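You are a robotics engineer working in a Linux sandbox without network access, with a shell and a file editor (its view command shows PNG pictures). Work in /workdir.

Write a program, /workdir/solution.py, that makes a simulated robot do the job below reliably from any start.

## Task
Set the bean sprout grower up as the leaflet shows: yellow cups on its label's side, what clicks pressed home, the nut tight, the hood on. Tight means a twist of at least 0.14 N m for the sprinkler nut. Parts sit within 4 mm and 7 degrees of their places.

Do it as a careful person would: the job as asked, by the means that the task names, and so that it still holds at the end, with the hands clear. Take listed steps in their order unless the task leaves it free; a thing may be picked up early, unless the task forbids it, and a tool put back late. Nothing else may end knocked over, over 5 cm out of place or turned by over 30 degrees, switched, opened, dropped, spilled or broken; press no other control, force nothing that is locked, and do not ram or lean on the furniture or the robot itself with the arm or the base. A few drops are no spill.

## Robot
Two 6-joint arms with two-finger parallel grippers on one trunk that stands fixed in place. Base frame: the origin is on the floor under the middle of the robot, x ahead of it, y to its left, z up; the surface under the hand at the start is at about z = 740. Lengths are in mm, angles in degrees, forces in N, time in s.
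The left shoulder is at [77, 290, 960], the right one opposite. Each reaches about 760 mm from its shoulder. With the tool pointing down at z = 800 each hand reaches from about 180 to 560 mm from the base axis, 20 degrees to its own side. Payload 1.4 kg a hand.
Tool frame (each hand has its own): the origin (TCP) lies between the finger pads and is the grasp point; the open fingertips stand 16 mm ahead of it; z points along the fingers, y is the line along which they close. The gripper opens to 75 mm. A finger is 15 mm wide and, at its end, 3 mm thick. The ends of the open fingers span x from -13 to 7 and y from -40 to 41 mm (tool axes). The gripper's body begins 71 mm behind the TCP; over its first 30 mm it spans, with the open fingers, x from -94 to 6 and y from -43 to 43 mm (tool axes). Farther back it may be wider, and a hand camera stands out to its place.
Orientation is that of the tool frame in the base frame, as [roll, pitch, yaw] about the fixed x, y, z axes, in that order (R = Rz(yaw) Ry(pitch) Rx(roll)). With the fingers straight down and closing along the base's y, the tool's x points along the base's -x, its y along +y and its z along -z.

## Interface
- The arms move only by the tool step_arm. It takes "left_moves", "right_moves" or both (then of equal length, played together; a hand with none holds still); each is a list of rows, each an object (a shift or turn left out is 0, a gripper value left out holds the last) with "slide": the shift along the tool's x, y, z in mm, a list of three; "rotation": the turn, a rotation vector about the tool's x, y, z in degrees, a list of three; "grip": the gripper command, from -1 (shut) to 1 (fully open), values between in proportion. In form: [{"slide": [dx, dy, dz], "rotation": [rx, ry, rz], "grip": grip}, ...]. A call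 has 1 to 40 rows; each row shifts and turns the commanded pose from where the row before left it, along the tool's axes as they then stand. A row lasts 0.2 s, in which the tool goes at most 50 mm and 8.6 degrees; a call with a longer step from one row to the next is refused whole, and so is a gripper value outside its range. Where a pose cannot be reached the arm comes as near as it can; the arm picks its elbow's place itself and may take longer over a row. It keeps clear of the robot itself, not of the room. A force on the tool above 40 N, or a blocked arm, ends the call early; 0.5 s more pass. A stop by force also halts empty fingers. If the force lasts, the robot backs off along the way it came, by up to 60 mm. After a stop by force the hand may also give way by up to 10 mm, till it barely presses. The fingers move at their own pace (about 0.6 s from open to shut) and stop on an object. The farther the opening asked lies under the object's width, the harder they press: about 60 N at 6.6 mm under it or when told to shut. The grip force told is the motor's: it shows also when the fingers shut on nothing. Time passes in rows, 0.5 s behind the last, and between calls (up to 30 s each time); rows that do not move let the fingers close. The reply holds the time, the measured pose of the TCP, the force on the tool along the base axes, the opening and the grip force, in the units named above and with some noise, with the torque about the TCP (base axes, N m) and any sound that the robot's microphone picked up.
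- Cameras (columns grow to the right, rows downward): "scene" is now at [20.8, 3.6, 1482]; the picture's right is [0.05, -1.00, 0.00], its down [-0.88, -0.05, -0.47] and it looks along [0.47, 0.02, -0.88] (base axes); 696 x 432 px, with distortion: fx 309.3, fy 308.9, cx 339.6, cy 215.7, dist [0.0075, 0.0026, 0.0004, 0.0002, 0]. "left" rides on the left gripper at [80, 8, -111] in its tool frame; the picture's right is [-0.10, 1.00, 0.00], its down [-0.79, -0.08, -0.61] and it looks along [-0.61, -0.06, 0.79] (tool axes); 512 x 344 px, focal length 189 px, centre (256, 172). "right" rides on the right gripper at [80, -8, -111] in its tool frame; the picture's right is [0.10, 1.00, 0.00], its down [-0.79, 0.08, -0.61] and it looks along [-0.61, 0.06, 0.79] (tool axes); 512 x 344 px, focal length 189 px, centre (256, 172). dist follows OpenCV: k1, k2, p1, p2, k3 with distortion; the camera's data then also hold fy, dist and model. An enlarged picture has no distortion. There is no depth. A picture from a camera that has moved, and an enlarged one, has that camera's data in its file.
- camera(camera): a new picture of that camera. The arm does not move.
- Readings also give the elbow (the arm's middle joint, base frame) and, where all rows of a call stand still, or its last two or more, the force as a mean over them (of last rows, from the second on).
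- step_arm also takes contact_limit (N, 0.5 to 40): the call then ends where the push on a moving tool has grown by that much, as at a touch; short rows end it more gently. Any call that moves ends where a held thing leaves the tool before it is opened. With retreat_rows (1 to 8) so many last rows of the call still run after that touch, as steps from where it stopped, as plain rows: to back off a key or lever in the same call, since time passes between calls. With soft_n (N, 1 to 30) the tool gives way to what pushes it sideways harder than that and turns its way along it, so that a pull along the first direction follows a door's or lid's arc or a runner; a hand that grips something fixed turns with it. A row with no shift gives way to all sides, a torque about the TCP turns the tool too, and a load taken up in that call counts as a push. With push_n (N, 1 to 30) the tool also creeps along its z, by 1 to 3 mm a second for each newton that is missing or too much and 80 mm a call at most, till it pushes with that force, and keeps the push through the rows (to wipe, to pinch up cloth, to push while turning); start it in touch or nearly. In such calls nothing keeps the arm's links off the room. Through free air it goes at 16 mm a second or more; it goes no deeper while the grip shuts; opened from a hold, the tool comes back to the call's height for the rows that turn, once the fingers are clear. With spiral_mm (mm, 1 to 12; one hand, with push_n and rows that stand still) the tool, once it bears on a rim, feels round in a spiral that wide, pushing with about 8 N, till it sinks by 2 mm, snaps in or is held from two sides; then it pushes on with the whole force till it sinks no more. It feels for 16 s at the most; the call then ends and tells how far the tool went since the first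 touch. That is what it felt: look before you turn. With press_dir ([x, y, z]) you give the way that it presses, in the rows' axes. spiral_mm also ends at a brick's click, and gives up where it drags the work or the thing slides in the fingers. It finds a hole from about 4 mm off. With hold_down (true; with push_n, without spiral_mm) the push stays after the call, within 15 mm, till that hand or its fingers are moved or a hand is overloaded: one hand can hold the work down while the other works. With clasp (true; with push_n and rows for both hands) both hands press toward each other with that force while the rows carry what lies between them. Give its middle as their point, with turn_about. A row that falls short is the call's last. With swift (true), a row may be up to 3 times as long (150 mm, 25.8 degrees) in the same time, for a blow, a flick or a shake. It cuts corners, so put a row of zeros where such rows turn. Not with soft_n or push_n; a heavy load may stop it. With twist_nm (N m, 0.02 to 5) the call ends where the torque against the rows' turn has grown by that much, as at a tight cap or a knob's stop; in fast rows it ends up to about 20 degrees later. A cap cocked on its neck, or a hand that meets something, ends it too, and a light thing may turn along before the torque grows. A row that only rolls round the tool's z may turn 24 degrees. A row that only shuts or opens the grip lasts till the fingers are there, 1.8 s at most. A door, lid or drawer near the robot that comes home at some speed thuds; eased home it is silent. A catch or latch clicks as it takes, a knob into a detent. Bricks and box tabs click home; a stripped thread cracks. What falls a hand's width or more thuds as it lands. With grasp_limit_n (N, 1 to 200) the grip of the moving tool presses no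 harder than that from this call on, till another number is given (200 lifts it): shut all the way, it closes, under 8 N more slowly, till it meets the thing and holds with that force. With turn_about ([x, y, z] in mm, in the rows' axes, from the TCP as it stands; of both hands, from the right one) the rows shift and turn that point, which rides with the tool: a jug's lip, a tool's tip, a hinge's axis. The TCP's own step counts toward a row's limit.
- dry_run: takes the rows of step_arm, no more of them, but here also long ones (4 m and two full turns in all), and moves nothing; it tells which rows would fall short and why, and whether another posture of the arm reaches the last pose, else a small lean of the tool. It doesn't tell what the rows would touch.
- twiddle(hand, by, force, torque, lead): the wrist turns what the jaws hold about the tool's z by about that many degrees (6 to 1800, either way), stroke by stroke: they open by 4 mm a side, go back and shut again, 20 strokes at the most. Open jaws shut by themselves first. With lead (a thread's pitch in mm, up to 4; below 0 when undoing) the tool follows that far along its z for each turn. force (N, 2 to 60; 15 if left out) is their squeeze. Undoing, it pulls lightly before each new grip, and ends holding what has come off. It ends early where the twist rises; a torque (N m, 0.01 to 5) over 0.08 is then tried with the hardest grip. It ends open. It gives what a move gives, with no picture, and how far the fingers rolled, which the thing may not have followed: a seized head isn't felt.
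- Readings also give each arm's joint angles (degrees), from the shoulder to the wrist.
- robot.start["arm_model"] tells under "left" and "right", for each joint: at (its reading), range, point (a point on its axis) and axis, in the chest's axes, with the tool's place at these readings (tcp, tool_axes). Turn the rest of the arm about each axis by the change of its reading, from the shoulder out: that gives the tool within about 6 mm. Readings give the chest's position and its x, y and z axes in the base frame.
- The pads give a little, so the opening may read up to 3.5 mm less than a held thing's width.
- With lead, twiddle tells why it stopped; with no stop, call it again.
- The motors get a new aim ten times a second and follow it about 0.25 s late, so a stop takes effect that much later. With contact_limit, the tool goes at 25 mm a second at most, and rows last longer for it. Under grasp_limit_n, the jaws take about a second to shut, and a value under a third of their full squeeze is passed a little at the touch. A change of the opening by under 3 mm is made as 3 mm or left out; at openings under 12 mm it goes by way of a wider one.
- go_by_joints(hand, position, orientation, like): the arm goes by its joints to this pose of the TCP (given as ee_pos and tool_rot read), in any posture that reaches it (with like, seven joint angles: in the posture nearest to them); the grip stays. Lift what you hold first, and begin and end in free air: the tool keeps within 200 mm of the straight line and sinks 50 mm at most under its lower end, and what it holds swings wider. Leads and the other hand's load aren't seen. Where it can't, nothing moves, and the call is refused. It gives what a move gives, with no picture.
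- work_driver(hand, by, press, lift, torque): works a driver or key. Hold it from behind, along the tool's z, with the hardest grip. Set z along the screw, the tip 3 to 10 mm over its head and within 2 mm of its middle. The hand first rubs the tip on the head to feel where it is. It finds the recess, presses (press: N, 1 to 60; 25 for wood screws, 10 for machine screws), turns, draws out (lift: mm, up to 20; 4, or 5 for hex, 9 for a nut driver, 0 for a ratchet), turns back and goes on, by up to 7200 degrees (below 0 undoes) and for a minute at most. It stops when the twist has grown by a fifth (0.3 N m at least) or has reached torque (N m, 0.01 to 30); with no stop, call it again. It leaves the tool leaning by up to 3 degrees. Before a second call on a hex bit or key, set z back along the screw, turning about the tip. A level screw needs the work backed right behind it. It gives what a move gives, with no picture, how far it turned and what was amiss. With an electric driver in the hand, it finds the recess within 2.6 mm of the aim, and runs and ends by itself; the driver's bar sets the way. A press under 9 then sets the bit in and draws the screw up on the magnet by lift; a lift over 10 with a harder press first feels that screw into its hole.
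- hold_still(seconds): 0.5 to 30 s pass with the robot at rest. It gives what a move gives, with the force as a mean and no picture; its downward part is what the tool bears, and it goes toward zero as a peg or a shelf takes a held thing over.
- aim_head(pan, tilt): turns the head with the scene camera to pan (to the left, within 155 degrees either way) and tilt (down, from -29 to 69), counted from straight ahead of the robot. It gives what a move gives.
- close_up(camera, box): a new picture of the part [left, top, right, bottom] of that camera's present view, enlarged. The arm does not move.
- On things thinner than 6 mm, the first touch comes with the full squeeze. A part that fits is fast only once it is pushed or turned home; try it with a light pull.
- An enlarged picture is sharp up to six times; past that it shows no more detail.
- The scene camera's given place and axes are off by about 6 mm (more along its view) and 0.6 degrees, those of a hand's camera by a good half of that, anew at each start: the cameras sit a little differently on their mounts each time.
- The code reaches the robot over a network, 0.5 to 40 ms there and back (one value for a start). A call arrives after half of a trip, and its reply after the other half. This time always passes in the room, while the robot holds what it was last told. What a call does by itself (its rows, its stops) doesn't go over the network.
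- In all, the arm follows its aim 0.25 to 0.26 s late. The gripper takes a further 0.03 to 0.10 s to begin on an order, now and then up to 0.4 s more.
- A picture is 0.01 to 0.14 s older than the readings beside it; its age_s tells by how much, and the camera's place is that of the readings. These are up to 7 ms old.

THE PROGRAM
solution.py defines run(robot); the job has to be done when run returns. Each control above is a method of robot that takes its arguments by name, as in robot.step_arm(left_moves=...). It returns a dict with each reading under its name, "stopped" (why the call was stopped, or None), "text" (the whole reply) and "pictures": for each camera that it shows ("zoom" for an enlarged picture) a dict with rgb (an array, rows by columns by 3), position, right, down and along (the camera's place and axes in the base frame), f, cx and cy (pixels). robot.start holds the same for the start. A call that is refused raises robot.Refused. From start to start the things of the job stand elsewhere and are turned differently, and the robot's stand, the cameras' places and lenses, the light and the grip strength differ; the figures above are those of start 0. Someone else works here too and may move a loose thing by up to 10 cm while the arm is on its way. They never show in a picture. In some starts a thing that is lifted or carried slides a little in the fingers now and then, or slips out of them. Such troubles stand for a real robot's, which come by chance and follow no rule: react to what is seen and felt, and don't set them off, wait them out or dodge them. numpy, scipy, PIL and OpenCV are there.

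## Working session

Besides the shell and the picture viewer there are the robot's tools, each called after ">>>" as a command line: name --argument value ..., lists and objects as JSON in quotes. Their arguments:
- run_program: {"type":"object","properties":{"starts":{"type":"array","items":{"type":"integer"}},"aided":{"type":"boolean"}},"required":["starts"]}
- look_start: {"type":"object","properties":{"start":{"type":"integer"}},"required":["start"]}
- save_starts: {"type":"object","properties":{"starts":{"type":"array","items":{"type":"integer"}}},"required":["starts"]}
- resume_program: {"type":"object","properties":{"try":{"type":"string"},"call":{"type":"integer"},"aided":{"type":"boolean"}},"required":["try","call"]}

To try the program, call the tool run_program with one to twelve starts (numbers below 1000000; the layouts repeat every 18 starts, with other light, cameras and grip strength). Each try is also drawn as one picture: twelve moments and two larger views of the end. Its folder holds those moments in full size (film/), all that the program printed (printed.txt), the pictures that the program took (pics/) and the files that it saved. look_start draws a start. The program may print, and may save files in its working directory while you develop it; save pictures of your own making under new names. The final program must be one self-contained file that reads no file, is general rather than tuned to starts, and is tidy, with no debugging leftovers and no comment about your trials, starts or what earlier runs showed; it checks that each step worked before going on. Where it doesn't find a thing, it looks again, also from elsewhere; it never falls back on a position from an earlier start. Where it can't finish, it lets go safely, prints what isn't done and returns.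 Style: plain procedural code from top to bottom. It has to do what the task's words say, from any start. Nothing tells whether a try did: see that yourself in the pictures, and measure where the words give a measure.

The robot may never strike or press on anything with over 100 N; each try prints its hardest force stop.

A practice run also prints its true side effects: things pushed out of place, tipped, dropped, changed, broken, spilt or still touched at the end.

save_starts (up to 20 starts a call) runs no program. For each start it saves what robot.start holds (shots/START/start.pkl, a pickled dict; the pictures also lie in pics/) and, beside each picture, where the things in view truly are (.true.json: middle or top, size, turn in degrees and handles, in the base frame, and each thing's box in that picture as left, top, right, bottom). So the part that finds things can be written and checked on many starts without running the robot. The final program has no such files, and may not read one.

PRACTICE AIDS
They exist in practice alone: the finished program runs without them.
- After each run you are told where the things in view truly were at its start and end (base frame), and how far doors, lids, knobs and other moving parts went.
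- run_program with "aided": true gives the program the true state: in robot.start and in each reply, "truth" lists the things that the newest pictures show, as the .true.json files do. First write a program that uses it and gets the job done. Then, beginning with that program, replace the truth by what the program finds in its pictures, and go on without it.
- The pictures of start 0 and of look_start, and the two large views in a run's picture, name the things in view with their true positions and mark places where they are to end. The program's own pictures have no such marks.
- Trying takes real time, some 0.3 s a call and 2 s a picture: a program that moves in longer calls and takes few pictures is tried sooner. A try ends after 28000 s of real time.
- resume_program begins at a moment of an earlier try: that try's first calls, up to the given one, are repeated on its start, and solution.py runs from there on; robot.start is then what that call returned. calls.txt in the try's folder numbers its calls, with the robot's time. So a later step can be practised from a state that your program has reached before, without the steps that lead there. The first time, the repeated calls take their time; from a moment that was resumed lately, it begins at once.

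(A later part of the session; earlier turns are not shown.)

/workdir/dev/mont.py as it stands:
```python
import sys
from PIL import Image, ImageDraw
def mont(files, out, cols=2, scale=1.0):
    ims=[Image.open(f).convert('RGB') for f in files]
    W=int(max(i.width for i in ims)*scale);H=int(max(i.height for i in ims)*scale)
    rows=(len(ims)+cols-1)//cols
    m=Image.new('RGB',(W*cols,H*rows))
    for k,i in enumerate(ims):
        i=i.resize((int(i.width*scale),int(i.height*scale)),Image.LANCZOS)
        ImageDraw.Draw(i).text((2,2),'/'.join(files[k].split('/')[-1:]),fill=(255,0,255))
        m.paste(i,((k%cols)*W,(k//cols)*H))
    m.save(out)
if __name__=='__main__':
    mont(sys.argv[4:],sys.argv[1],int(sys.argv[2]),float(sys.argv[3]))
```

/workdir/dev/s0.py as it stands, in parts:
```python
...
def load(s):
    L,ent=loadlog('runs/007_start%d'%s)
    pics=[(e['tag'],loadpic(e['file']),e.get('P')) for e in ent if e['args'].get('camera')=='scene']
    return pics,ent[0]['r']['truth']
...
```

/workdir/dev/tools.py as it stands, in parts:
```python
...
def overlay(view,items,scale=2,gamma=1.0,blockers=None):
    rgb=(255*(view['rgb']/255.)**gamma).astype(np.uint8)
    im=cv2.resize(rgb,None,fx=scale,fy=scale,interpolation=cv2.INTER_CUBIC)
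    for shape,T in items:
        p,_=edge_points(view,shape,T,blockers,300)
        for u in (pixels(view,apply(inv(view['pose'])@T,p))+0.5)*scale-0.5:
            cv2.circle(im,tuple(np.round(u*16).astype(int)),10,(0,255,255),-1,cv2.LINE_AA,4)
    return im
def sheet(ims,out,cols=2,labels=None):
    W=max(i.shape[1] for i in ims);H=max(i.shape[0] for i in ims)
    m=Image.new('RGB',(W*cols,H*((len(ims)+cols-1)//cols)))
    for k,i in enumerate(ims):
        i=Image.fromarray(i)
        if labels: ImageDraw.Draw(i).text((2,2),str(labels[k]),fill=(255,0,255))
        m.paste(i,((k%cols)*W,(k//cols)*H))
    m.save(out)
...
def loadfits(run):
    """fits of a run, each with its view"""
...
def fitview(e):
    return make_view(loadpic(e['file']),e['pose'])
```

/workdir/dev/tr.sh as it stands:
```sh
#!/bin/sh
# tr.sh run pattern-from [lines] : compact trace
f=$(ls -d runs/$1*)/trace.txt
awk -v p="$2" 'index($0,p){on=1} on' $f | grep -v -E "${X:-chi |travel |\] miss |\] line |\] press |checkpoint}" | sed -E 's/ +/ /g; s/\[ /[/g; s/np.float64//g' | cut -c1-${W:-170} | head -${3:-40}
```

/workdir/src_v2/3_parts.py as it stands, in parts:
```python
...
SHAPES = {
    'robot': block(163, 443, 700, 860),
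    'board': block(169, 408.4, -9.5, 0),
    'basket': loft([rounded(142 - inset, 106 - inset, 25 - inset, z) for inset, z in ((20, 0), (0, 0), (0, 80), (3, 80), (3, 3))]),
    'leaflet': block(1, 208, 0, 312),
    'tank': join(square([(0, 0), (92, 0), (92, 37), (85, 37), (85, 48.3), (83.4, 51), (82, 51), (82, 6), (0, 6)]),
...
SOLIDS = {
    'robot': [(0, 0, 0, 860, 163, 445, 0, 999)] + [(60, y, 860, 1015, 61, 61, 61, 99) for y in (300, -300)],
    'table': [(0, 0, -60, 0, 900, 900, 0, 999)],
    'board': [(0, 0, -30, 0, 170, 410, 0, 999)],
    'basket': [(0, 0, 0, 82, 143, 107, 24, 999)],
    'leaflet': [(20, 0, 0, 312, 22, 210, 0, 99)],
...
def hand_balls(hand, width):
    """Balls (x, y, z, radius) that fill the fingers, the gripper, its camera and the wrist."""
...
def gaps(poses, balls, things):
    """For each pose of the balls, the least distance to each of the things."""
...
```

```bash
cd /workdir/runs/040_start21; python3 ../../dev/mont.py /tmp/m.png 2 0.85 v199_cup.jpg v216_sight.jpg v217_cup.jpg v271_cup.jpg; cd /workdir; X="chi |travel |\] press |checkpoint|\] line|\] miss|weight|hood|deck| nut |riser|cross|pump|yellow" W=160 dev/tr.sh 040_start21 "[468 1111s]" 60 | grep -E "TROUB|===|move|grip|sight|cup 0" | head -24
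```

```text
[468 1111s] v271 cup 0.71 [440.32 371.87 779.09] tilt 93 depth -8.8 raw 0.71 sup 0.72 col 0.94
[469 1111s] v272 cup 0.78 [246.8 -241.72 748.96] tilt 0 depth -7.2 raw 0.78 sup 0.76 col 0.97
[470 1111s] v273 cup 0.80 [246.73 -151.49 749.35] tilt 0 depth -6.7 raw 0.80 sup 0.77 col 1.00
[471 1111s] v274 cup 0.80 [293.83 504.38 739.8 ] tilt 0 depth -8.4 raw 0.80 sup 0.76 col 0.94
[498 1210s] grip left green cup lean -35 yaw 0 0 cost inf inf inf
[498 1210s] grip right green cup lean -35 yaw 0 0 cost inf inf inf
[498 1210s] grip left green cup lean 35 yaw 255 275 cost 94 56 31
[498 1210s] grip right green cup lean 25 yaw 60 40 cost 54 29 25
[500 1219s] v297 sight 0.81 [-1.66 -2.81 -1.47] [-0.46 1.29 -1.22] [4.29 3.7 3.01 1.08 1.17 2.06]
[513 1238s] v301 sight 0.62 [0. 1.1 1.71] [0.43 0.33 0.7 ] [3.42 3.22 2.94 0.55 0.56 0.77]
[515 1241s] v302 sight 0.63 [-0.19 -0.19 1.17] [0.23 0.37 0.55] [2.61 2.54 2.36 0.47 0.48 0.73]
[522 1250s] v305 sight 0.65 [-0.44 -1.57 0.39] [-0.55 0.37 -0.12] [2.52 2.47 2.33 0.46 0.47 0.71]
[531 1263s] v308 sight 0.67 [0.2 0.18 -0.18] [0.04 -0.18 -0.14] [2.53 2.48 2.32 0.46 0.47 0.71]
[536 1268s] v311 sight 0.63 [0.4 -0.64 0.47] [0.01 -0.15 -0.07] [2.69 2.62 2.35 0.46 0.48 0.71]
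[536 1268s] ===== far right cup
[536 1268s] grip left green cup lean -35 yaw 0 0 cost inf inf inf
[536 1268s] grip right green cup lean -35 yaw 0 0 cost inf inf inf
[536 1268s] move left green cup 165 (np.int64(80), 20, np.int64(60), 9, (121.35539500681747)) [445.85 240.64 797.46]
[536 1268s] move right green cup inf None None
[539 1282s] v313 sight 0.58 [-1.58 -2.23 3.91] [-0.48 -0.99 -0.11] [3.99 3.86 4.99 4.04 4.04 2.07]
[552 1302s] v316 cup 0.00 [722.81 -378.2 1844.14] tilt 8 depth -999.0 raw 0.31 sup 0.25 col 0.45 IMPLAUSIBLE 0.23
[553 1302s] v317 cup 0.27 [392.44 242.87 809.23] tilt 149 depth 15.0 raw 0.27 sup 0.25 col 0.38
[553 1302s] TROUBLE the green cup is not where it was
[553 1302s] ===== far right cup
```

View /tmp/m.png

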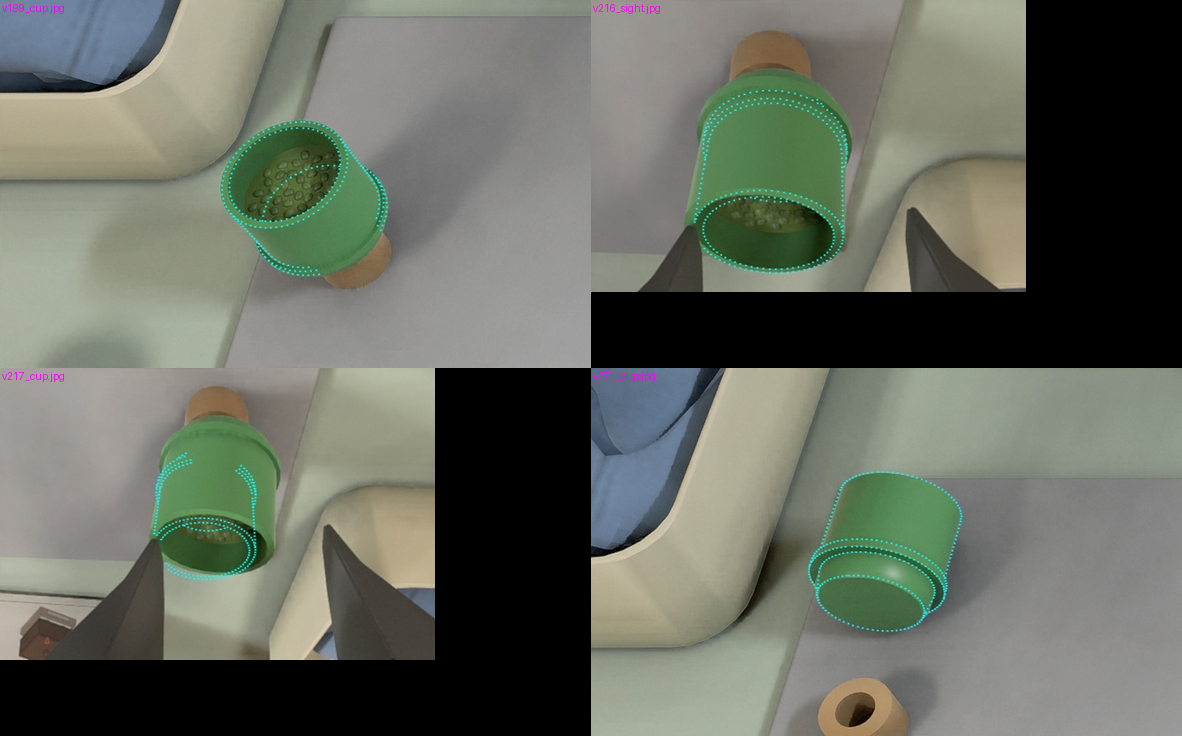

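```bash
cd /workdir; X="chi |travel |\] press |checkpoint|\] miss|stock" W=150 dev/tr.sh 040_start30 "===== near right weight" 28; cd runs/040_start30; ls v*placed.jpg | tail -3;  python3 ../../dev/mont.py /tmp/m.png 2 0.85 $(ls v*placed.jpg | tail -2) $(ls v*base.jpg | tail -1)  $(ls v*near.jpg | tail -1)
```

```text
[377 606s] ===== near right weight
[377 606s] grip left weight lean -20 yaw 345 195 cost 232 28 133
[377 606s] grip right weight lean -20 yaw 330 120 cost 204 36 98
[380 620s] v164 sight 0.88 [-2.61 1.66 3.59] [1.19 1.92 0.27] [4.03 3.92 4.3 4.03 4.03 2.06]
[382 623s] v165 near 0.71 [0.83 -1.19 -0.33] [1.17 0.28 -5.68]
[386 628s] width 16.5
[388 630s] v166 load 0.76 [-0.48 -0.03 -0.93] [0.46 0.27 -1.17] [0.17 0.1 0.23 0.56 0.27 1.36] 16.5 27.4
[390 636s] v167 load 0.79 [0.09 -0. -0.16] [-0.05 0.08 0.32] [0.16 0.1 0.23 0.59 0.27 1.42] 16.5 26.9
[391 636s] v168 sight 0.58 [2. -2.95 1.18] [-0.87 -0.09 0.2 ] [3.15 3.28 2.99 0.56 0.62 0.75]
[393 640s] v169 sight 0.49 [0.29 0.08 -0.38] [0.36 -0.71 -0.05] [2.57 2.65 2.46 0.51 0.5 0.7 ]
[394 640s] v170 load 0.80 [0.04 -0.01 -0.05] [-0.37 -0.04 0.77] [0.15 0.1 0.22 0.58 0.25 1.4 ] 16.5 27.3
[394 640s] v171 base 0.77 [-0.68 -0.51 0.11] [-0.42 0.55 0.04] [0.08 0.09 0.24 0.11 0.12 0.85]
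[394 640s] line [-2.31 -1.64] gap 7.0
[395 643s] line [2.05 0.08] gap 7.9
[396 645s] line [-0.59 -2.25] gap 7.6
[397 647s] line [0.85 -0.46] gap 8.5
[398 648s] line [0.54 -0.22] gap 8.9
[399 650s] lowered [2.06 2.9 6.47] [1.52 -0.04 -2.26] F [-1.0, -2.0, -0.2] w 16.5
[400 651s] down [-0.93 3.13 3.57] [0.54 0.22 -0.41] F [2.6, 3.8, 1.8] w 16.5
[402 654s] eased [-0.11 4.08 3.29] [0.73 0.33 -0.24] F [-0.5, 0.6, 1.7] w 16.5
[406 657s] v172 sight 0.53 [-1.11 1.88 1.74] [-0.08 -0.02 0.58] [2.62 2.71 2.45 0.49 0.5 0.69]
[406 657s] v173 placed 0.89 [-2.17 -4.14 1.08] [-0.09 0.11 -0.18]
[406 657s] TROUBLE the weight does not sit right
[406 657s] ===== near right weight
[410 665s] v174 scenetank 0.56 [0.36 -0.27 -0.05] [0.03 -0.01 -0.32]
[410 665s] v175 placed 0.69 [0.26 -5.51 -0.28] [-0.4 0.5 -0.31]
[412 665s] v176 hood 0.88 [480.93 -272.96 748.95] tilt 0 depth 0.4 raw 0.88 sup 0.87 col 0.88
[415 665s] v177 cross 0.83 [308.78 -410.09 749.12] tilt 0 depth 2.7 raw 0.83 sup 0.81 col 0.97
v163_placed.jpg
v173_placed.jpg
v175_placed.jpg
```

View /tmp/m.png

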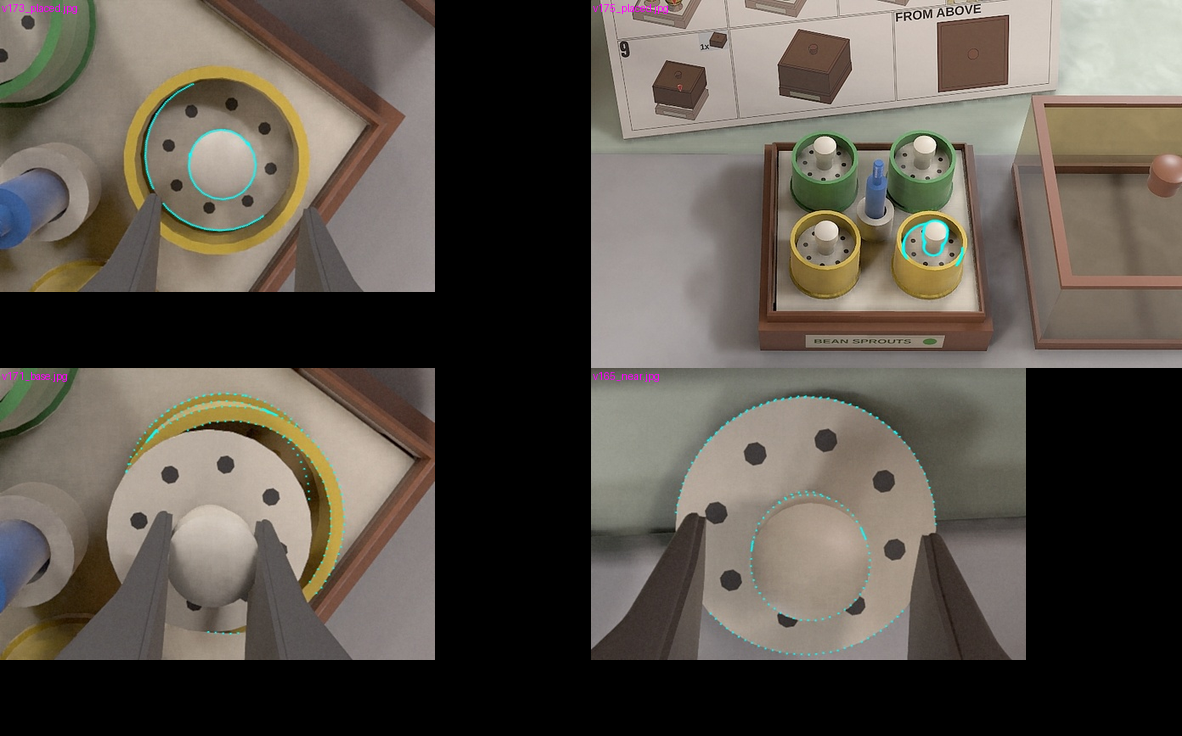

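```bash
cd /workdir; for s in 20 24 31 35; do echo == $s; X="chi |travel |\] press |checkpoint|\] miss |stock|scenetank|grip .*inf" W=190 dev/tr.sh 040_start$s "===== hood" 24; done
```

```text
== 20
[837 1613s] ===== hood
[837 1613s] grip left hood lean 40 yaw 310 310 cost 65 27 25
[837 1613s] grip right hood lean 40 yaw 30 30 cost 62 24 25
[840 1622s] v331 sight 0.80 [0.46 -0.43 -1.94] [-0.45 0.02 0.71] [4.25 3.82 2.72 1.07 1.11 2.06]
[842 1625s] v332 near 0.79 [0.14 -0.63 -0.13] [2.69 -0.1 -4.35]
[844 1628s] width 26.9
[846 1629s] v333 load 0.82 [0.36 -0.16 -0.61] [-0.05 -0.25 0.02] [0.11 0.15 0.28 0.14 0.15 0.09] 26.9 57.2
[849 1634s] v335 scenehood 0.72 [-1.37 -0.15 -0.85] [-14.54 -10.36 136.72] [-2.3 2.52 -0.31]
[852 1639s] v337 scenehood 0.66 [0.35 -0.51 -0.42] [-8.68 -8.83 49.17] [-1.83 1.4 0.44]
[852 1639s] misfit ((9.542686275831414), (18.234955567377618))
[854 1642s] v339 scenehood 0.67 [-1.68 1.89 -1.34] [-8.01 -8.82 48.94] [-1.79 1.42 0.14]
[854 1642s] misfit ((9.04165552756912), (17.980116186784898))
[856 1644s] v341 scenehood 0.66 [-0.36 -0.55 0.3 ] [-8.38 -8.69 49.57] [-1.71 1.54 0.24]
[856 1644s] misfit ((9.069099537725293), (18.671192713953236))
[858 1646s] v343 scenehood 0.68 [-0.23 0.53 0.49] [-8.32 -8.87 49.75] [-1.69 1.51 0.18]
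[858 1646s] misfit ((9.152650880358237), (18.771230991147714))
[860 1648s] v345 scenehood 0.68 [-0.26 -0.13 0.29] [-8.58 -8.92 50.05] [-1.64 1.44 0.38]
[860 1648s] misfit ((9.525142884827062), (18.896968048372052))
== 24
[978 1633s] ===== hood
[978 1633s] grip right hood lean 55 yaw 20 20 cost 93 25 24
[980 1637s] v315 sight 0.66 [-1.91 -6.09 -3.67] [-0.35 0.34 -0.47] [4.26 3.9 3.21 1.08 1.11 2.06]
[982 1640s] v316 near 0.71 [-0.06 3. 0.46] [3.38 -5.4 -6.17]
[984 1642s] width 27.0
[986 1644s] v317 load 0.70 [-0.15 -0.12 -0.13] [-0.43 -1.5 -0.16] [0.14 0.44 0.3 0.26 0.14 0.08] 26.8 51.9
[987 1649s] REPLY step_arm None ['heard=pop']
[989 1649s] v319 scenehood 0.29 [-5.45 -17.83 -7. ] [5.92 -95.63 139.01] [-14.77 -1.71 -5.29]
[989 1649s] TROUBLE the hood is not seen over the tank
[989 1649s] ===== hood
== 31
[751 1323s] ===== hood
[751 1323s] grip left hood lean 50 yaw 305 305 cost 84 28 25
[751 1323s] grip right hood lean 35 yaw 25 25 cost 56 25 24
[754 1333s] v253 sight 0.73 [-0.87 0.19 -3.15] [0.54 0.3 0.1 ] [4.34 3.79 2.74 1.07 1.11 2.06]
[758 1338s] v254 near 0.75 [0.16 -2.48 -0.21] [-2.81 5.45 -4.42]
[763 1344s] width 27.0
[765 1346s] v255 load 0.71 [-0.12 0.01 -0.18] [-0.1 0.12 0.16] [0.21 0.37 0.35 0.24 0.25 0.14] 27.0 56.4
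[766 1352s] LAG [38.97 27.68 64.24 64.08 -18.64 -4.64] [41.13 27.71 63.7 58.92 -9.15 -10.11] ['t: 1351.5'] [-1.7, -11.0, -1.2]
[767 1352s] TROUBLE the right arm fell short
[767 1352s] ===== hood
[778 1370s] v256 hood 0.84 [423.47 -206.95 749.15] tilt 0 depth -1.9 raw 0.84 sup 0.78 col 0.95
[780 1370s] grip left hood lean 50 yaw 305 305 cost 84 28 25
[780 1370s] grip right hood lean 35 yaw 25 25 cost 56 25 24
[782 1377s] v257 sight 0.70 [0.15 -0.14 -1.02] [0.45 0.18 0.14] [4.48 4.04 2.73 1.09 1.13 2.08]
[785 1381s] v258 near 0.73 [0.52 -1.99 0.08] [-3.59 -0.4 -6.64]
[787 1384s] width 27.0
[789 1385s] v259 load 0.71 [0.4 -0.01 0.02] [0.19 -0.02 -0.1 ] [0.23 0.39 0.35 0.24 0.27 0.15] 27.0 57.3
[792 1390s] v261 scenehood 0.66 [-1.23 0.1 -2.45] [-15.58 -8.01 133.18] [-2.37 1.82 0.51]
[795 1396s] v263 scenehood 0.67 [1.82 3.19 0.77] [-7.85 -10.23 53.85] [-1.88 1.01 0.86]
[795 1396s] misfit ((11.60444820755177), (22.402032746980733))
[797 1398s] v265 scenehood 0.68 [0.74 -0.75 -0.26] [-8.19 -9.93 53.3 ] [-1.63 1.1 0.55]
[797 1398s] misfit ((10.800505276718098), (21.591027515688847))
[799 1400s] v267 scenehood 0.69 [-0.12 -0.1 0.02] [-9.18 -9.17 53.33] [-1.37 1.36 -0.08]
[799 1400s] misfit ((9.336284884004769), (21.62221748246121))
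== 35
[869 1562s] ===== hood
[869 1562s] grip left hood lean 55 yaw 315 315 cost 107 37 26
[869 1562s] grip right hood lean 50 yaw 35 35 cost 81 25 24
[872 1572s] v306 sight 0.76 [-1.86 0.79 -1.98] [-0.05 0.34 0.48] [4.23 3.77 2.99 1.06 1.12 2.05]
[875 1576s] v307 near 0.71 [0.89 -0.36 1.6 ] [5.22 -0.76 -5.1 ]
[880 1583s] width 27.3
[882 1584s] v308 load 0.73 [0.14 -0.11 0.16] [0.5 -1.97 -0.04] [0.11 0.13 0.27 0.14 0.13 0.09] 27.3 53.5
[885 1589s] v310 scenehood 0.27 [4.74 -22.24 1.13] [28.61 -98.57 149.84] [-5.93 -4.22 -4.17]
[885 1589s] TROUBLE the hood is not seen over the tank
[885 1589s] ===== hood
[896 1608s] v311 hood 0.87 [535.27 -166.17 749.08] tilt 0 depth 0.4 raw 0.87 sup 0.84 col 0.93
[898 1608s] grip left hood lean 55 yaw 235 325 cost 113 45 24
[898 1608s] grip right hood lean 50 yaw 305 35 cost 80 24 24
[900 1614s] v312 sight 0.75 [0.61 0.42 -0.45] [0.09 0.12 0.43] [4.05 4.36 3.09 1.14 1.09 2.08]
[903 1618s] v313 near 0.74 [-0.81 -0.64 1.08] [-1.28 -1.77 -6.16]
[906 1622s] width 27.3
[908 1624s] v314 load 0.77 [-0.45 -0.12 -0.13] [0.28 -2. -0.2 ] [0.1 0.13 0.26 0.13 0.12 0.08] 27.3 53.1
[911 1628s] v316 scenehood 0.75 [-0.45 1.6 -3.4 ] [-16.91 -14.5 124.42] [0.88 5.23 89.5 ]
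[914 1634s] v318 scenehood 0.69 [1.88 -1.16 0.18] [-2.63 -2.81 49.31] [0.37 0.27 89.17]
[914 1634s] misfit ((4.1253751377759045), (14.045668910510948))
[916 1636s] v320 scenehood 0.66 [0.22 -0.05 -0.04] [-4.35 -3.71 50.76] [0.19 0.9 89.91]
[916 1636s] misfit ((4.501295787836256), (16.55194065787938))
[918 1638s] v322 scenehood 0.67 [0.16 0.33 -0.45] [-4.42 -4. 51.19] [0.23 1.32 90. ]
[918 1638s] misfit ((4.445364302756275), (17.82970442500914))
```

```bash
cd /workdir; X="chi |travel |\] press |checkpoint|stock|scenetank|grip .*inf| (weight|hood|deck|nut|riser|cross|cup) [01]\.|\] line" W=170 dev/tr.sh 040_start35 "===== drain cap" 60 | grep -A60 "v0.. base" | head -36;  X="chi |travel |\] press |checkpoint|stock|scenetank| (weight|hood|deck|nut|riser|cross|cup) [01]\.|\] line" W=170 dev/tr.sh 040_start34 "===== pump" 22
```

```text
[54 95s] v033 base 0.67 [0.05 0.17 -0.04] [0.02 0. -0. ] [0.15 0.56 0.09 0.09 0.06 0.15]
[58 102s] lowered [0.4 -0.24 9.71] [-1.01 -2.18 1.33] F [-3.0, -2.0, 4.0] w 20.8
[60 105s] pushed [-1. -0.26 10.81] [-0.92 -2.23 1.43] F [-1.7, -1.6, 1.4] w 20.8
[61 121s] LAG [45.61 60.83 70.17 24.72 -53.65 -67.39] [42.67 64.97 54.48 42.73 -43.91 -60.65] ['t: 121.0', 'the right tool went since the first touch: [-4.2, 1.6, -9.3]',
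[61 121s] REPLY step_arm stopped in row 5 (right hand): it sank and bears again, or is held from two sides; the commanded pose is now the measured one ['the right tool we
[62 122s] felt [-3.48 -0.6 3.2 ] [12.26 -1.61 -3.69] F [-1.8, -3.2, 0.6] w 21.0
[63 123s] down [-0.87 -0.18 2.21] [0.17 -0.61 -0.01] F [-5.5, -4.2, 2.2] w 21.0
[68 130s] LAG [42.97 64.72 58.96 38.51 -43.65 -62.67] [42.96 73.73 62.79 45.61 -33.6 -63.05] ['t: 129.9', 'heard: snap'] [0.9, 1.8, 21.7]
[68 130s] REPLY step_arm None ['heard=snap']
[69 132s] eased [-1.93 -1.2 0.75] [0.92 -1.11 0. ] F [0.9, 1.3, 3.1] w 21.0
[73 134s] v034 sight 0.72 [-0.36 2.81 1.62] [0.17 -0.13 0.51] [2.29 2.55 2.77 0.51 0.49 0.65]
[73 134s] v035 placed 0.00 [0. 0. -0.] [0. -0. 0.]
[73 134s] TROUBLE the cap does not sit right
[73 134s] ===== drain cap
[77 144s] v037 placed 0.82 [0.3 -0.04 0.29] [-0.27 0.22 -0.03]
[93 144s] v050 pump 0.74 [728.78 435.99 739.76] tilt 0 depth -8.6 raw 0.74 sup 0.74 col 0.97
[94 144s] ===== pump
[94 144s] grip left pump lean 55 yaw 300 300 cost 396 229 123
[96 180s] v052 sight 0.63 [0.61 -9.58 0.79] [0.31 0.82 0.53] [4.45 5.93 3.67 1.14 1.14 2.07]
[97 183s] LAG [10.46 82.9 29.71 15.09 -0.2 -3.1 ] [10.41 79.59 39.19 12.07 -0.17 -1.72] ['t: 183.3'] [1.5, 0.5, 1.2]
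[98 184s] TROUBLE the left arm fell short
[98 184s] ===== pump
[117 192s] v065 pump 0.74 [728.77 435.98 739.78] tilt 0 depth -8.6 raw 0.74 sup 0.74 col 0.97
[118 192s] grip left pump lean 55 yaw 300 300 cost 410 243 123
[120 229s] v067 sight 0.64 [1.18 -2.72 0.13] [0.8 0.52 0.69] [4.25 4.41 3.68 1.14 1.13 2.09]
[122 233s] TROUBLE the left arm fell short
[122 233s] ===== pump
[141 241s] v080 pump 0.74 [728.74 435.98 739.8 ] tilt 0 depth -8.6 raw 0.74 sup 0.75 col 0.97
[142 241s] grip left pump lean 55 yaw 300 300 cost 413 246 123
[144 276s] v082 sight 0.65 [0.59 -1.92 -0.18] [0.71 0.38 0.77] [4.24 4.16 3.69 1.14 1.14 2.1 ]
[145 279s] miss [1.75 -0.67 -1.17]
[70 120s] ===== pump
[70 120s] grip left pump lean 55 yaw 305 305 cost 427 263 121
[70 120s] grip right pump lean -35 yaw 0 0 cost inf inf inf
[73 133s] v041 sight 0.70 [2.16 -9.94 -2.51] [0.28 1.02 0.55] [4.04 5.48 3.62 1.1 1.19 2.06]
[73 133s] ===== pump
[73 133s] grip left pump lean -35 yaw 0 0 cost inf inf inf
[73 133s] grip right pump lean -35 yaw 0 0 cost inf inf inf
[73 133s] move left pump inf None None
[73 133s] move right pump inf None None
[73 133s] TROUBLE no hand can take the pump
[73 133s] ===== pump
[94 141s] v056 pump 0.77 [742.71 305.88 739.86] tilt 0 depth -4.9 raw 0.77 sup 0.77 col 0.93
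[96 141s] grip left pump lean -35 yaw 0 0 cost inf inf inf
[96 141s] grip right pump lean -35 yaw 0 0 cost inf inf inf
[96 141s] move left pump 374 (np.int64(55), 0, np.int64(55), 12, (374.14919669151857)) [323.05 563.05 773.88]
[96 141s] move right pump inf None None
[98 188s] v059 sight 0.68 [1.7 -2.38 -0.55] [0.33 0.54 0.31] [4.13 4.43 3.65 1.11 1.16 2.08]
[99 191s] miss [0.33 1.17 -1.25]
[100 191s] v060 near 0.62 [0.73 -1.67 0.34] [1.51 2.44 -8.35]
[101 192s] miss [-1.21 1.55 -1. ]
[102 194s] miss [-1.96 1.38 -2.29]
[103 195s] miss [-1.39 1.48 -1.51]
```

```bash
cd /workdir; for s in 24 31; do X="chi |travel |\] press |checkpoint|stock|scenetank|grip .*inf|\] line" W=150 dev/tr.sh 040_start$s "===== far right weight" 14 | grep -v "grip" | head -7; done; X="chi |travel |\] press |checkpoint|stock|scenetank|grip .*inf|\] miss" W=150 dev/tr.sh 040_start35 "===== cross" 70 | grep -v -E "sight|\] line" | head -24
```

```text
[391 606s] ===== far right weight
[394 620s] v158 sight 0.65 [-1.76 1.95 -1.03] [-0.06 0.34 0.71] [4.22 3.91 2.97 1.09 1.1 2.05]
[395 623s] miss [12.44 -9.02 3. ]
[396 625s] miss [-0.31 -8.25 -0.54]
[397 626s] miss [5.63 -7.97 1.44]
[398 628s] miss [-1.16 -7.24 -0.39]
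[399 628s] v159 near 0.27 [1.61 -1.9 3.21] [1.11 -4.83 -3.83]
[365 578s] ===== far right weight
[368 592s] v146 sight 0.66 [-1.85 1.5 0.22] [-0.7 0.5 -2.86] [3.8 3.84 2.34 1.09 1.09 2.06]
[369 596s] miss [-5.45 -6.61 -3.1 ]
[370 597s] miss [-5.52 -6.47 -2.89]
[371 598s] miss [-6.17 -5.45 -2.55]
[372 600s] miss [-6.85 -5.71 -1.99]
[373 600s] v147 near 0.09 [2.01 -3.08 -1.75] [-8.09 -1.78 -9.31]
[478 782s] ===== cross
[478 782s] grip right cross lean 45 yaw 0 0 cost 163 76 66
[485 799s] v218 near 0.76 [0.11 -0.67 -0.36] [1.56 -0.78 -5.36]
[490 805s] width 10.7
[492 806s] v219 load 0.77 [-0.75 -0.04 -0.78] [-0.03 -0.01 0.28] [0.2 0.15 0.24 0.16 0.18 0.12] 10.7 53.0
[494 812s] v220 load 0.74 [-0.06 -0.04 0.09] [-0.01 -0.06 -0.07] [0.25 0.17 0.28 0.19 0.23 0.15] 10.7 53.0
[498 816s] v223 load 0.73 [-0.04 -0.03 -0.02] [-0.05 -0.12 0.03] [0.23 0.16 0.27 0.18 0.2 0.15] 10.7 53.3
[498 816s] v224 base 0.62 [0.84 0.4 0.86] [-0.36 -0.03 -0.16] [0.89 0.44 0.5 0.39 0.24 1.1 ]
[503 825s] lowered [0.42 0.49 23.67] [2.44 1.05 -1.17] F [-6.2, -5.6, 1.7] w 10.7
[505 828s] pushed [0.82 0.52 24.47] [2.51 1.05 -1.2 ] F [-2.5, -1.9, 0.8] w 10.7
[506 844s] LAG [41.94 49.64 64.13 20.27 -31.42 -33.99] [41.14 54.49 49.1 37.96 -27.82 -32.9 ] ['t: 844.3', 'the right tool went since the first touch:
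[506 844s] REPLY step_arm stopped in row 5 (right hand): it sank and bears again, or is held from two sides; the commanded pose is now the measured on
[507 845s] felt [8. 8.29 17.77] [6.5 -6.88 -2.9 ] F [2.1, 1.4, 1.3] w 10.7
[508 847s] down [7.68 5.36 15.14] [1.73 -2.75 -0.12] F [-5.7, -4.3, 0.2] w 10.7
[509 864s] LAG [43.04 49.19 67.32 14.78 -32.71 -29.07] [41.47 56.48 53.08 33.04 -29.04 -30.01] ['t: 864.5', 'the right tool went since the first touch
[509 864s] REPLY step_arm None ['the right tool went since the first touch=[-0.3, 1.5, 2.2]']
[510 865s] felt [9.07 10.69 16.32] [3.82 -10.01 0.04] F [3.0, 3.2, 1.2] w 10.7
[512 868s] eased [9.77 9.8 16.51] [3.76 -10.01 -0.04] F [1.0, 0.3, 0.0] w 10.7
[515 870s] v226 load 0.29 [1.23 -0.02 1.01] [-0.19 1.37 -0.26] [0.34 0.22 0.37 0.25 0.3 0.23] 10.7 52.9
[516 870s] v227 load 0.52 [-2.96 -10.72 -3.82] [-5.26 9.13 -6.22] [0.55 0.65 0.54 0.42 0.16 0.41] 10.7 52.9
[516 870s] v228 base 0.70 [0.52 0.06 0.53] [-0.33 0.05 -0.07] [0.54 0.27 0.25 0.2 0.2 0.55]
[520 878s] lowered [0.01 0.06 25.61] [1.68 8.07 9.93] F [-1.6, -2.4, 2.7] w 10.7
[522 881s] pushed [0.43 -0.31 26.45] [1.74 7.96 9.91] F [0.5, 1.8, 0.9] w 10.7
[523 899s] LAG [43.19 47.46 71.9 8.62 -30.66 -28.49] [42.03 56.1 49.95 33.39 -27.3 -30.79] ['t: 898.7', 'the right tool went since the first touch: [-
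```

```bash
cd /workdir; for s in 24 31; do X="chi |\] press |checkpoint|stock|scenetank|grip .*inf|\] line" W=150 dev/tr.sh 040_start$s "===== far right weight" 12 | grep -E "grip|travel"; done; python3 dev/mont.py /tmp/m.png 2 0.85 runs/040_start24/v158_sight.jpg runs/040_start24/v159_near.jpg runs/040_start31/v146_sight.jpg runs/040_start31/v147_near.jpg; cat dev/env.py | head -40
```

```text
[391 606s] grip left weight lean 50 yaw 325 325 cost 260 24 204
[391 606s] grip right weight lean 45 yaw 55 20 cost 129 25 83
[391 606s] grip left weight lean 50 yaw 335 325 cost 260 25 204
[391 606s] grip right weight lean 45 yaw 70 20 cost 132 28 83
[391 606s] grip left weight lean 50 yaw 310 325 cost 260 25 204
[391 606s] grip right weight lean 45 yaw 30 20 cost 129 25 83
[391 606s] travel left [230. 480. 1020.] len 580 lack 0.0
[392 615s] travel right [373.28 -107.06 805.34] len 466 lack 0.0
[365 578s] grip left weight lean 30 yaw 290 320 cost 112 28 82
[365 578s] grip right weight lean 30 yaw 100 30 cost 126 41 82
[365 578s] grip left weight lean 30 yaw 275 320 cost 115 31 82
[365 578s] grip right weight lean 25 yaw 40 30 cost 109 25 83
[365 578s] grip left weight lean 45 yaw 235 315 cost 157 53 83
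[365 578s] grip right weight lean 30 yaw 90 30 cost 139 55 82
[365 578s] travel left [230. 480. 1020.] len 492 lack 0.0
[366 588s] travel right [276.48 -78.78 815.48] len 482 lack 0.0
import sys
for f in ('src/1_kin.py','src/2_vis.py','src/3_parts.py','dev/tools.py'):
    s=open('/workdir/'+f).read()
    if f.endswith('2_vis.py'): s=s.replace("    return points[keep], unit(step[keep])","    view['dbg']=index[keep],share[keep]\n    return points[keep], unit(step[keep])")
    exec(s)
```

View /tmp/m.png

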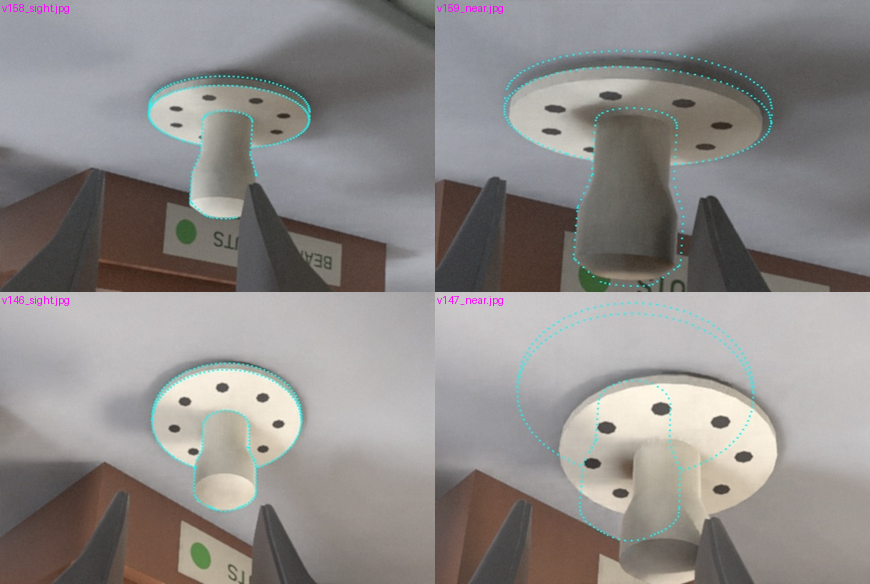

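```bash
cd /workdir; cat > /tmp/a.py <<'E'
import pickle,glob,numpy as np,sys
np.set_printoptions(precision=2,suppress=True,linewidth=200)
for s in sys.argv[1:]:
    for f in sorted(glob.glob('runs/040_start%s/state*'%s))[4:12]:
        st=pickle.load(open(f,'rb'))
        for h in ('right',):
            a=st['arms'][h]; print(s,f.split('/')[-1][6:22],h,'q',a['q'].round(0),'lag',a['aim']-a['q'],'sag',a['sag'],a['astray'])
E
python3 /tmp/a.py 24 31 | sed -E 's/ +/ /g'; sed -n 366,372p runs/040_start31/calls.txt | cut -c1-250
```

```text
24 0201_far_left_cu right q [-40. 2. 92. 86. 1. 42.] lag [-0.02 -0.88 0.38 0.64 0.83 0.37] sag [ 0. -0.03 -0.21 0. -0.11 0.06] False
24 0250_far_right_c right q [-40. 2. 92. 86. 1. 42.] lag [-0.02 -0.88 0.35 0.67 0.83 0.37] sag [ 0. -0.03 -0.21 0. -0.11 0.06] False
24 0295_near_left_c right q [-40. 2. 92. 86. 1. 42.] lag [-0.02 -0.88 0.35 0.67 0.83 0.37] sag [ 0. -0.03 -0.21 0. -0.11 0.06] False
24 0361_near_right_ right q [23. 49. 63. 45. 12. 5.] lag [ 0.56 -3.1 1.59 0.6 0.88 -0.22] sag [ 0.3 -1.2 0.83 -0.13 0.49 -0.5 ] False
24 0391_far_left_we right q [-40. 2. 93. 85. 1. 41.] lag [-0.07 -1.41 0.79 0.91 0.21 0.72] sag [ 0.15 -0.6 0.41 -0.07 0.24 -0.25] False
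24 0476_far_right_w right q [ 27. 47. 72. 18. -10. -9.] lag [ 1.01 -2.82 0.97 -0.39 -0.53 -1.06] sag [ 0.3 -1.16 0.28 0.53 0.01 -0.26] False
24 0504_near_left_w right q [-40. 2. 93. 85. 1. 41.] lag [-0.66 -1.67 1.17 0.89 1.47 1.4 ] sag [ 0.15 -0.58 0.14 0.26 0. -0.13] False
24 0543_near_right_ right q [27. 42. 72. 36. 1. 2.] lag [ 0.43 -2.85 1.06 1.12 0.12 -0.55] sag [ 0.3 -1.1 0.36 0.21 0.17 -0.5 ] False
31 0189_far_left_cu right q [-42. 4. 91. 87. 2. 45.] lag [ 0.34 -0.66 -0.07 0.8 0.21 0.14] sag [ 0.02 -0.11 -0.02 -0.13 -0.01 0.02] False
31 0243_far_right_c right q [ 30. 43. 69. 55. -5. -32.] lag [ 1.08 -1.89 -1.34 0.97 -0.82 -1.04] sag [ 0.3 -0.69 -0.64 0.4 -0.03 -0.33] False
31 0271_near_left_c right q [-41. 5. 90. 87. 2. 44.] lag [ 0.37 -1.2 -0.11 1.59 0.59 0.44] sag [ 0.15 -0.35 -0.32 0.2 -0.02 -0.16] False
31 0339_near_right_ right q [36. 25. 98. 39. 2. 2.] lag [ 0.79 -2.14 -0.6 0.59 -0.77 -0.31] sag [ 0.3 -1.15 -0.37 0.13 -0.6 -0.25] False
31 0365_far_left_we right q [-41. 5. 90. 87. 0. 44.] lag [ 0.3 -1.22 -1.07 1.52 0.29 0.4 ] sag [ 0.15 -0.58 -0.18 0.06 -0.3 -0.12] False
31 0417_far_right_w right q [31. 35. 81. 43. -0. -1.] lag [ 0.91 -1.68 -0.33 1.98 -0.45 -1.17] sag [ 0.3 -0.43 -0.81 1.13 -0.39 -0.2 ] False
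31 0442_near_left_w right q [-41. 5. 90. 87. 1. 43.] lag [ 0.22 -1.5 -0.07 1.44 0.47 0.49] sag [ 0.15 -0.21 -0.4 0.56 -0.2 -0.1 ] False
31 0484_near_right_ right q [37. 44. 63. 73. 2. 7.] lag [ 0.3 -1.9 -0.14 -0.05 -0.23 -0.5 ] sag [ 0.3 -0.53 0.07 -0.24 -0.09 -0.5 ] False
366 587.8 s step_arm
367 592.5 s step_arm
368 592.6 s close_up
369 595.6 s step_arm
370 596.9 s step_arm
371 598.4 s step_arm
372 599.8 s step_arm
```

```bash
cd /workdir; cat dev/tools.py | head -60; ls runs/040_start31/pics | sed -n 1,3p
```

```text
import json,glob,pickle,os,sys
from PIL import Image, ImageDraw
np.set_printoptions(precision=2,suppress=True,linewidth=200)
def loadpic(path):
    d=json.load(open(path[:-4]+'.json')); d['rgb']=np.array(Image.open(path).convert('RGB')); return d
def loadlog(run):
    L=pickle.load(open(run+'/log.pkl','rb'))
    files=sorted(f for f in glob.glob(run+'/pics/*.png') if not os.path.basename(f).startswith('000'))
    files.sort(key=lambda f:int(os.path.basename(f).split('_')[0]))
    ent=[e for e in L if e['name'] in('camera','close_up')]
    assert len(ent)==len(files),(len(ent),len(files))
    for e,f in zip(ent,files): e['file']=f
    return L,ent
def overlay(view,items,scale=2,gamma=1.0,blockers=None):
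    rgb=(255*(view['rgb']/255.)**gamma).astype(np.uint8)
    im=cv2.resize(rgb,None,fx=scale,fy=scale,interpolation=cv2.INTER_CUBIC)
    for shape,T in items:
        p,_=edge_points(view,shape,T,blockers,300)
        for u in (pixels(view,apply(inv(view['pose'])@T,p))+0.5)*scale-0.5:
            cv2.circle(im,tuple(np.round(u*16).astype(int)),10,(0,255,255),-1,cv2.LINE_AA,4)
    return im
def sheet(ims,out,cols=2,labels=None):
    W=max(i.shape[1] for i in ims);H=max(i.shape[0] for i in ims)
    m=Image.new('RGB',(W*cols,H*((len(ims)+cols-1)//cols)))
    for k,i in enumerate(ims):
        i=Image.fromarray(i)
        if labels: ImageDraw.Draw(i).text((2,2),str(labels[k]),fill=(255,0,255))
        m.paste(i,((k%cols)*W,(k//cols)*H))
    m.save(out)
def ray_z(view,uv,z,T=np.eye(4)):
    C=inv(T)@view['pose']; d=C[:3,:3]@np.r_[(np.array(uv)-view['centre'])/view['f'],1]
    return C[:3,3]+d*(z-C[2,3])/d[2]
def fit_dims(build,par,free,views,Ts,doubt,rounds=(6,5,4,3,3,2,2),blockers=None):
    par=dict(par)
    for span in rounds:
        S=build(**par);rows=[];off=[];wt=[]
        dS=[build(**{**par,k:par[k]+0.01}) for k in free]
        for i,v in enumerate(views):
            p,d=edge_points(v,S,Ts[i],blockers[i] if blockers else None,700);ix,sh=v['dbg']
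            C=inv(v['pose'])@Ts[i];seen=apply(C,p);uv,n=edge_normals(v,seen,d@C[:3,:3].T)
            o,w=find_edges(v,uv,n,span)
            pull=v['f']/seen[:,2:]*np.c_[n,-(n*seen[:,:2]).sum(1)/seen[:,2]]@C[:3,:3]
            J=np.zeros((len(p),len(free)+6*len(views)))
            for k,s in enumerate(dS):
                e=s['edges'][ix];J[:,k]=((e[:,0]+sh[:,None]*(e[:,1]-e[:,0])-p)/0.01*pull).sum(1)
            J[:,len(free)+6*i:len(free)+6*i+6]=np.c_[pull,np.radians(np.cross(p,pull))]
            rows.append(J);off.append(o);wt.append(w)
        J=np.concatenate(rows);o=np.concatenate(off);w0=np.concatenate(wt)
        P=np.diag(1/np.r_[np.full(len(free),1.5),np.tile(doubt,len(views))]**2);x=np.zeros(J.shape[1])
        for width in (.7*span,.4*span,.3*span):
            w=0.3*w0/(1+((o-J@x)/width)**2)**2;H=J.T@(w[:,None]*J)+P;x=np.linalg.solve(H,J.T@(w*o))
        for k,n in enumerate(free): par[n]+=x[k]
        for i in range(len(views)):
            s=x[len(free)+6*i:][:6];Ts[i]=Ts[i]@frame(s[:3],rotmat(s[3:]))
    sd=np.sqrt(np.diag(np.linalg.inv(H)))
    print(' '.join('%s=%.2f(%.2f)'%(n,par[n],sd[k]) for k,n in enumerate(free)),'score %.2f'%np.mean(w0*np.exp(-((o-J@x)/1.2)**2)))
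    return par,Ts
CAM={h:frame([80,8*s,-111],Rotation.from_matrix([[-.0975*s,-.787,-.6092],[.9952,-.077*s,-.0597*s],[0,-.6122,.7907]]).as_matrix()) for h,s in SIDE.items()}
def fit_shared(build,par,free,views,group,Ts,doubt,rounds=(6,5,4,3,3,2,2),blockers=None,extra=None,sd0=1.5,priors=None,count=500):
    """views[i] sees the shape build(**par,**extra[i]) at Ts[group[i]]"""
000_left.json
000_left.png
000_right.json
```

```bash
cd /workdir; sed -n 60,100p dev/tools.py; cat > /tmp/a.py <<'E'
exec(open('dev/env.py').read())
ims=[]
for run,ns in (('runs/040_start31',(146,147)),('runs/040_start24',(158,159))):
    F=loadfits(run)
    for n in ns:
        e=F[n]; v=fitview(e)
        items=[(SHAPES[k],T) for k,T,f in e['things'].values() if k in ('tank','weight')]
        ims.append(overlay(v,items,1,0.7))
        a=e['arms']['right']; print(n,a['q'],a['tool'][:3,3])
        for k,(kind,T,f) in e['things'].items():
            if kind in SOLIDS:
                g=gaps(a['tool'][None],hand_balls('right',a['width']),[dict(pose=T,solids=SOLIDS[kind])])[0,0]
                if g<40: print('   ',k,T[:3,3],'%.1f'%g)
sheet(ims,'/tmp/m.png')
E
python3 /tmp/a.py
```

```text
    """views[i] sees the shape build(**par,**extra[i]) at Ts[group[i]]"""
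    par=dict(par);G=len(Ts);priors=priors or [T.copy() for T in Ts]
    for span in rounds:
        cache={};H=np.zeros((len(free)+6*G,)*2);data=[]
        for i,v in enumerate(views):
            ex=extra[i] if extra else {};key=str(ex);g=group[i]
            if key not in cache: cache[key]=build(**par,**ex),[build(**{**par,k:par[k]+0.002},**ex) for k in free]
            S,dS=cache[key]
            p,d=edge_points(v,S,Ts[g],blockers[i] if blockers else None,count);ix,sh=v['dbg']
            if len(p)<5: continue
            C=inv(v['pose'])@Ts[g];seen=apply(C,p);uv,n=edge_normals(v,seen,d@C[:3,:3].T)
            o,w=find_edges(v,uv,n,span)
            pull=v['f']/seen[:,2:]*np.c_[n,-(n*seen[:,:2]).sum(1)/seen[:,2]]@C[:3,:3]
            J=np.zeros((len(p),len(free)+6))
            for k,s in enumerate(dS):
                if len(s['edges'])!=len(S['edges']): continue
                e=s['edges'][ix];J[:,k]=((e[:,0]+sh[:,None]*(e[:,1]-e[:,0])-p)/0.002*pull).sum(1)
            J[:,len(free):]=np.c_[pull,np.radians(np.cross(p,pull))]
            data.append((np.r_[np.arange(len(free)),len(free)+6*g+np.arange(6)],J,o,w))
        P=np.diag(1/np.r_[np.full(len(free),sd0),np.tile(doubt,G)]**2);x=np.zeros(len(P))
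        back=np.r_[np.zeros(len(free)),np.concatenate([np.r_[(inv(T)@Q)[:3,3],rotvec((inv(T)@Q)[:3,:3])] for T,Q in zip(Ts,priors)])]
        for width in (.7*span,.4*span,.3*span):
            H=P.copy();b=P@back
            for ix,J,o,w0 in data:
                w=0.3*w0/(1+((o-J@x[ix])/width)**2)**2;H[np.ix_(ix,ix)]+=J.T@(w[:,None]*J);b[ix]+=J.T@(w*o)
            x=np.linalg.solve(H,b)
        for k,n in enumerate(free): par[n]+=x[k]
        for g in range(G):
            s=x[len(free)+6*g:][:6];Ts[g]=Ts[g]@frame(s[:3],rotmat(s[3:]))
    sd=np.sqrt(np.diag(np.linalg.inv(H)))
    sc=[np.mean(w0*np.exp(-((o-J@x[ix])/1.2)**2)) for ix,J,o,w0 in data]
    print(' '.join('%s=%.2f(%.2f)'%(n,par[n],sd[k]) for k,n in enumerate(free)),'score %.2f min %.2f'%(np.mean(sc),min(sc)))
    return par,Ts
def loadfits(run):
    """fits of a run, each with its view"""
    F=[];f=open(run+'/fits.pkl','rb')
    while True:
        try: F.append(pickle.load(f))
        except EOFError: break
    calls=[int(l.split()[0]) for l in open(run+'/calls.txt') if l.split() and l.split()[-1]=='close_up']
    files=sorted(glob.glob(run+'/pics/*_zoom.png'),key=lambda f:int(os.path.basename(f).split('_')[0]))
146 [ 40.93   9.85 137.1   11.32   0.4    0.6 ] [279.63 -85.42 810.35]
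    robot [0. 0. 0.] 12.9
    hood [ 428.67 -209.23  749.24] 28.0
    weight'' [292.49 -65.64 749.95] 17.7
147 [ 42.21  17.16 134.18   6.28  -1.99  -3.31] [294.05 -68.75 789.64]
    robot [0. 0. 0.] 10.1
    table [500.   0. 740.] 33.6
    board [370.47  14.43 749.  ] 24.6
    tank [430.28  12.5  749.15] 20.9
    hood [ 428.67 -209.23  749.24] 20.4
    deck [431.03  12.28 789.15] 33.2
    yellow cup [393.38 -28.96 781.59] 34.8
    weight'' [291.23 -64.37 750.22] 1.3
158 [ 29.15  17.48 144.23 -24.88   0.61   2.11] [ 374.45 -120.74  793.66]
    table [500.   0. 740.] 39.3
    board [514.38   1.61 749.  ] 30.3
    weight''' [403.28 -89.73 749.78] 16.9
159 [ 30.    24.79 138.46 -27.82   1.03   1.62] [397.7  -99.53 781.83]
    table [500.   0. 740.] 27.8
    board [514.38   1.61 749.  ] 18.8
    weight''' [402.33 -88.27 749.54] -0.3
```

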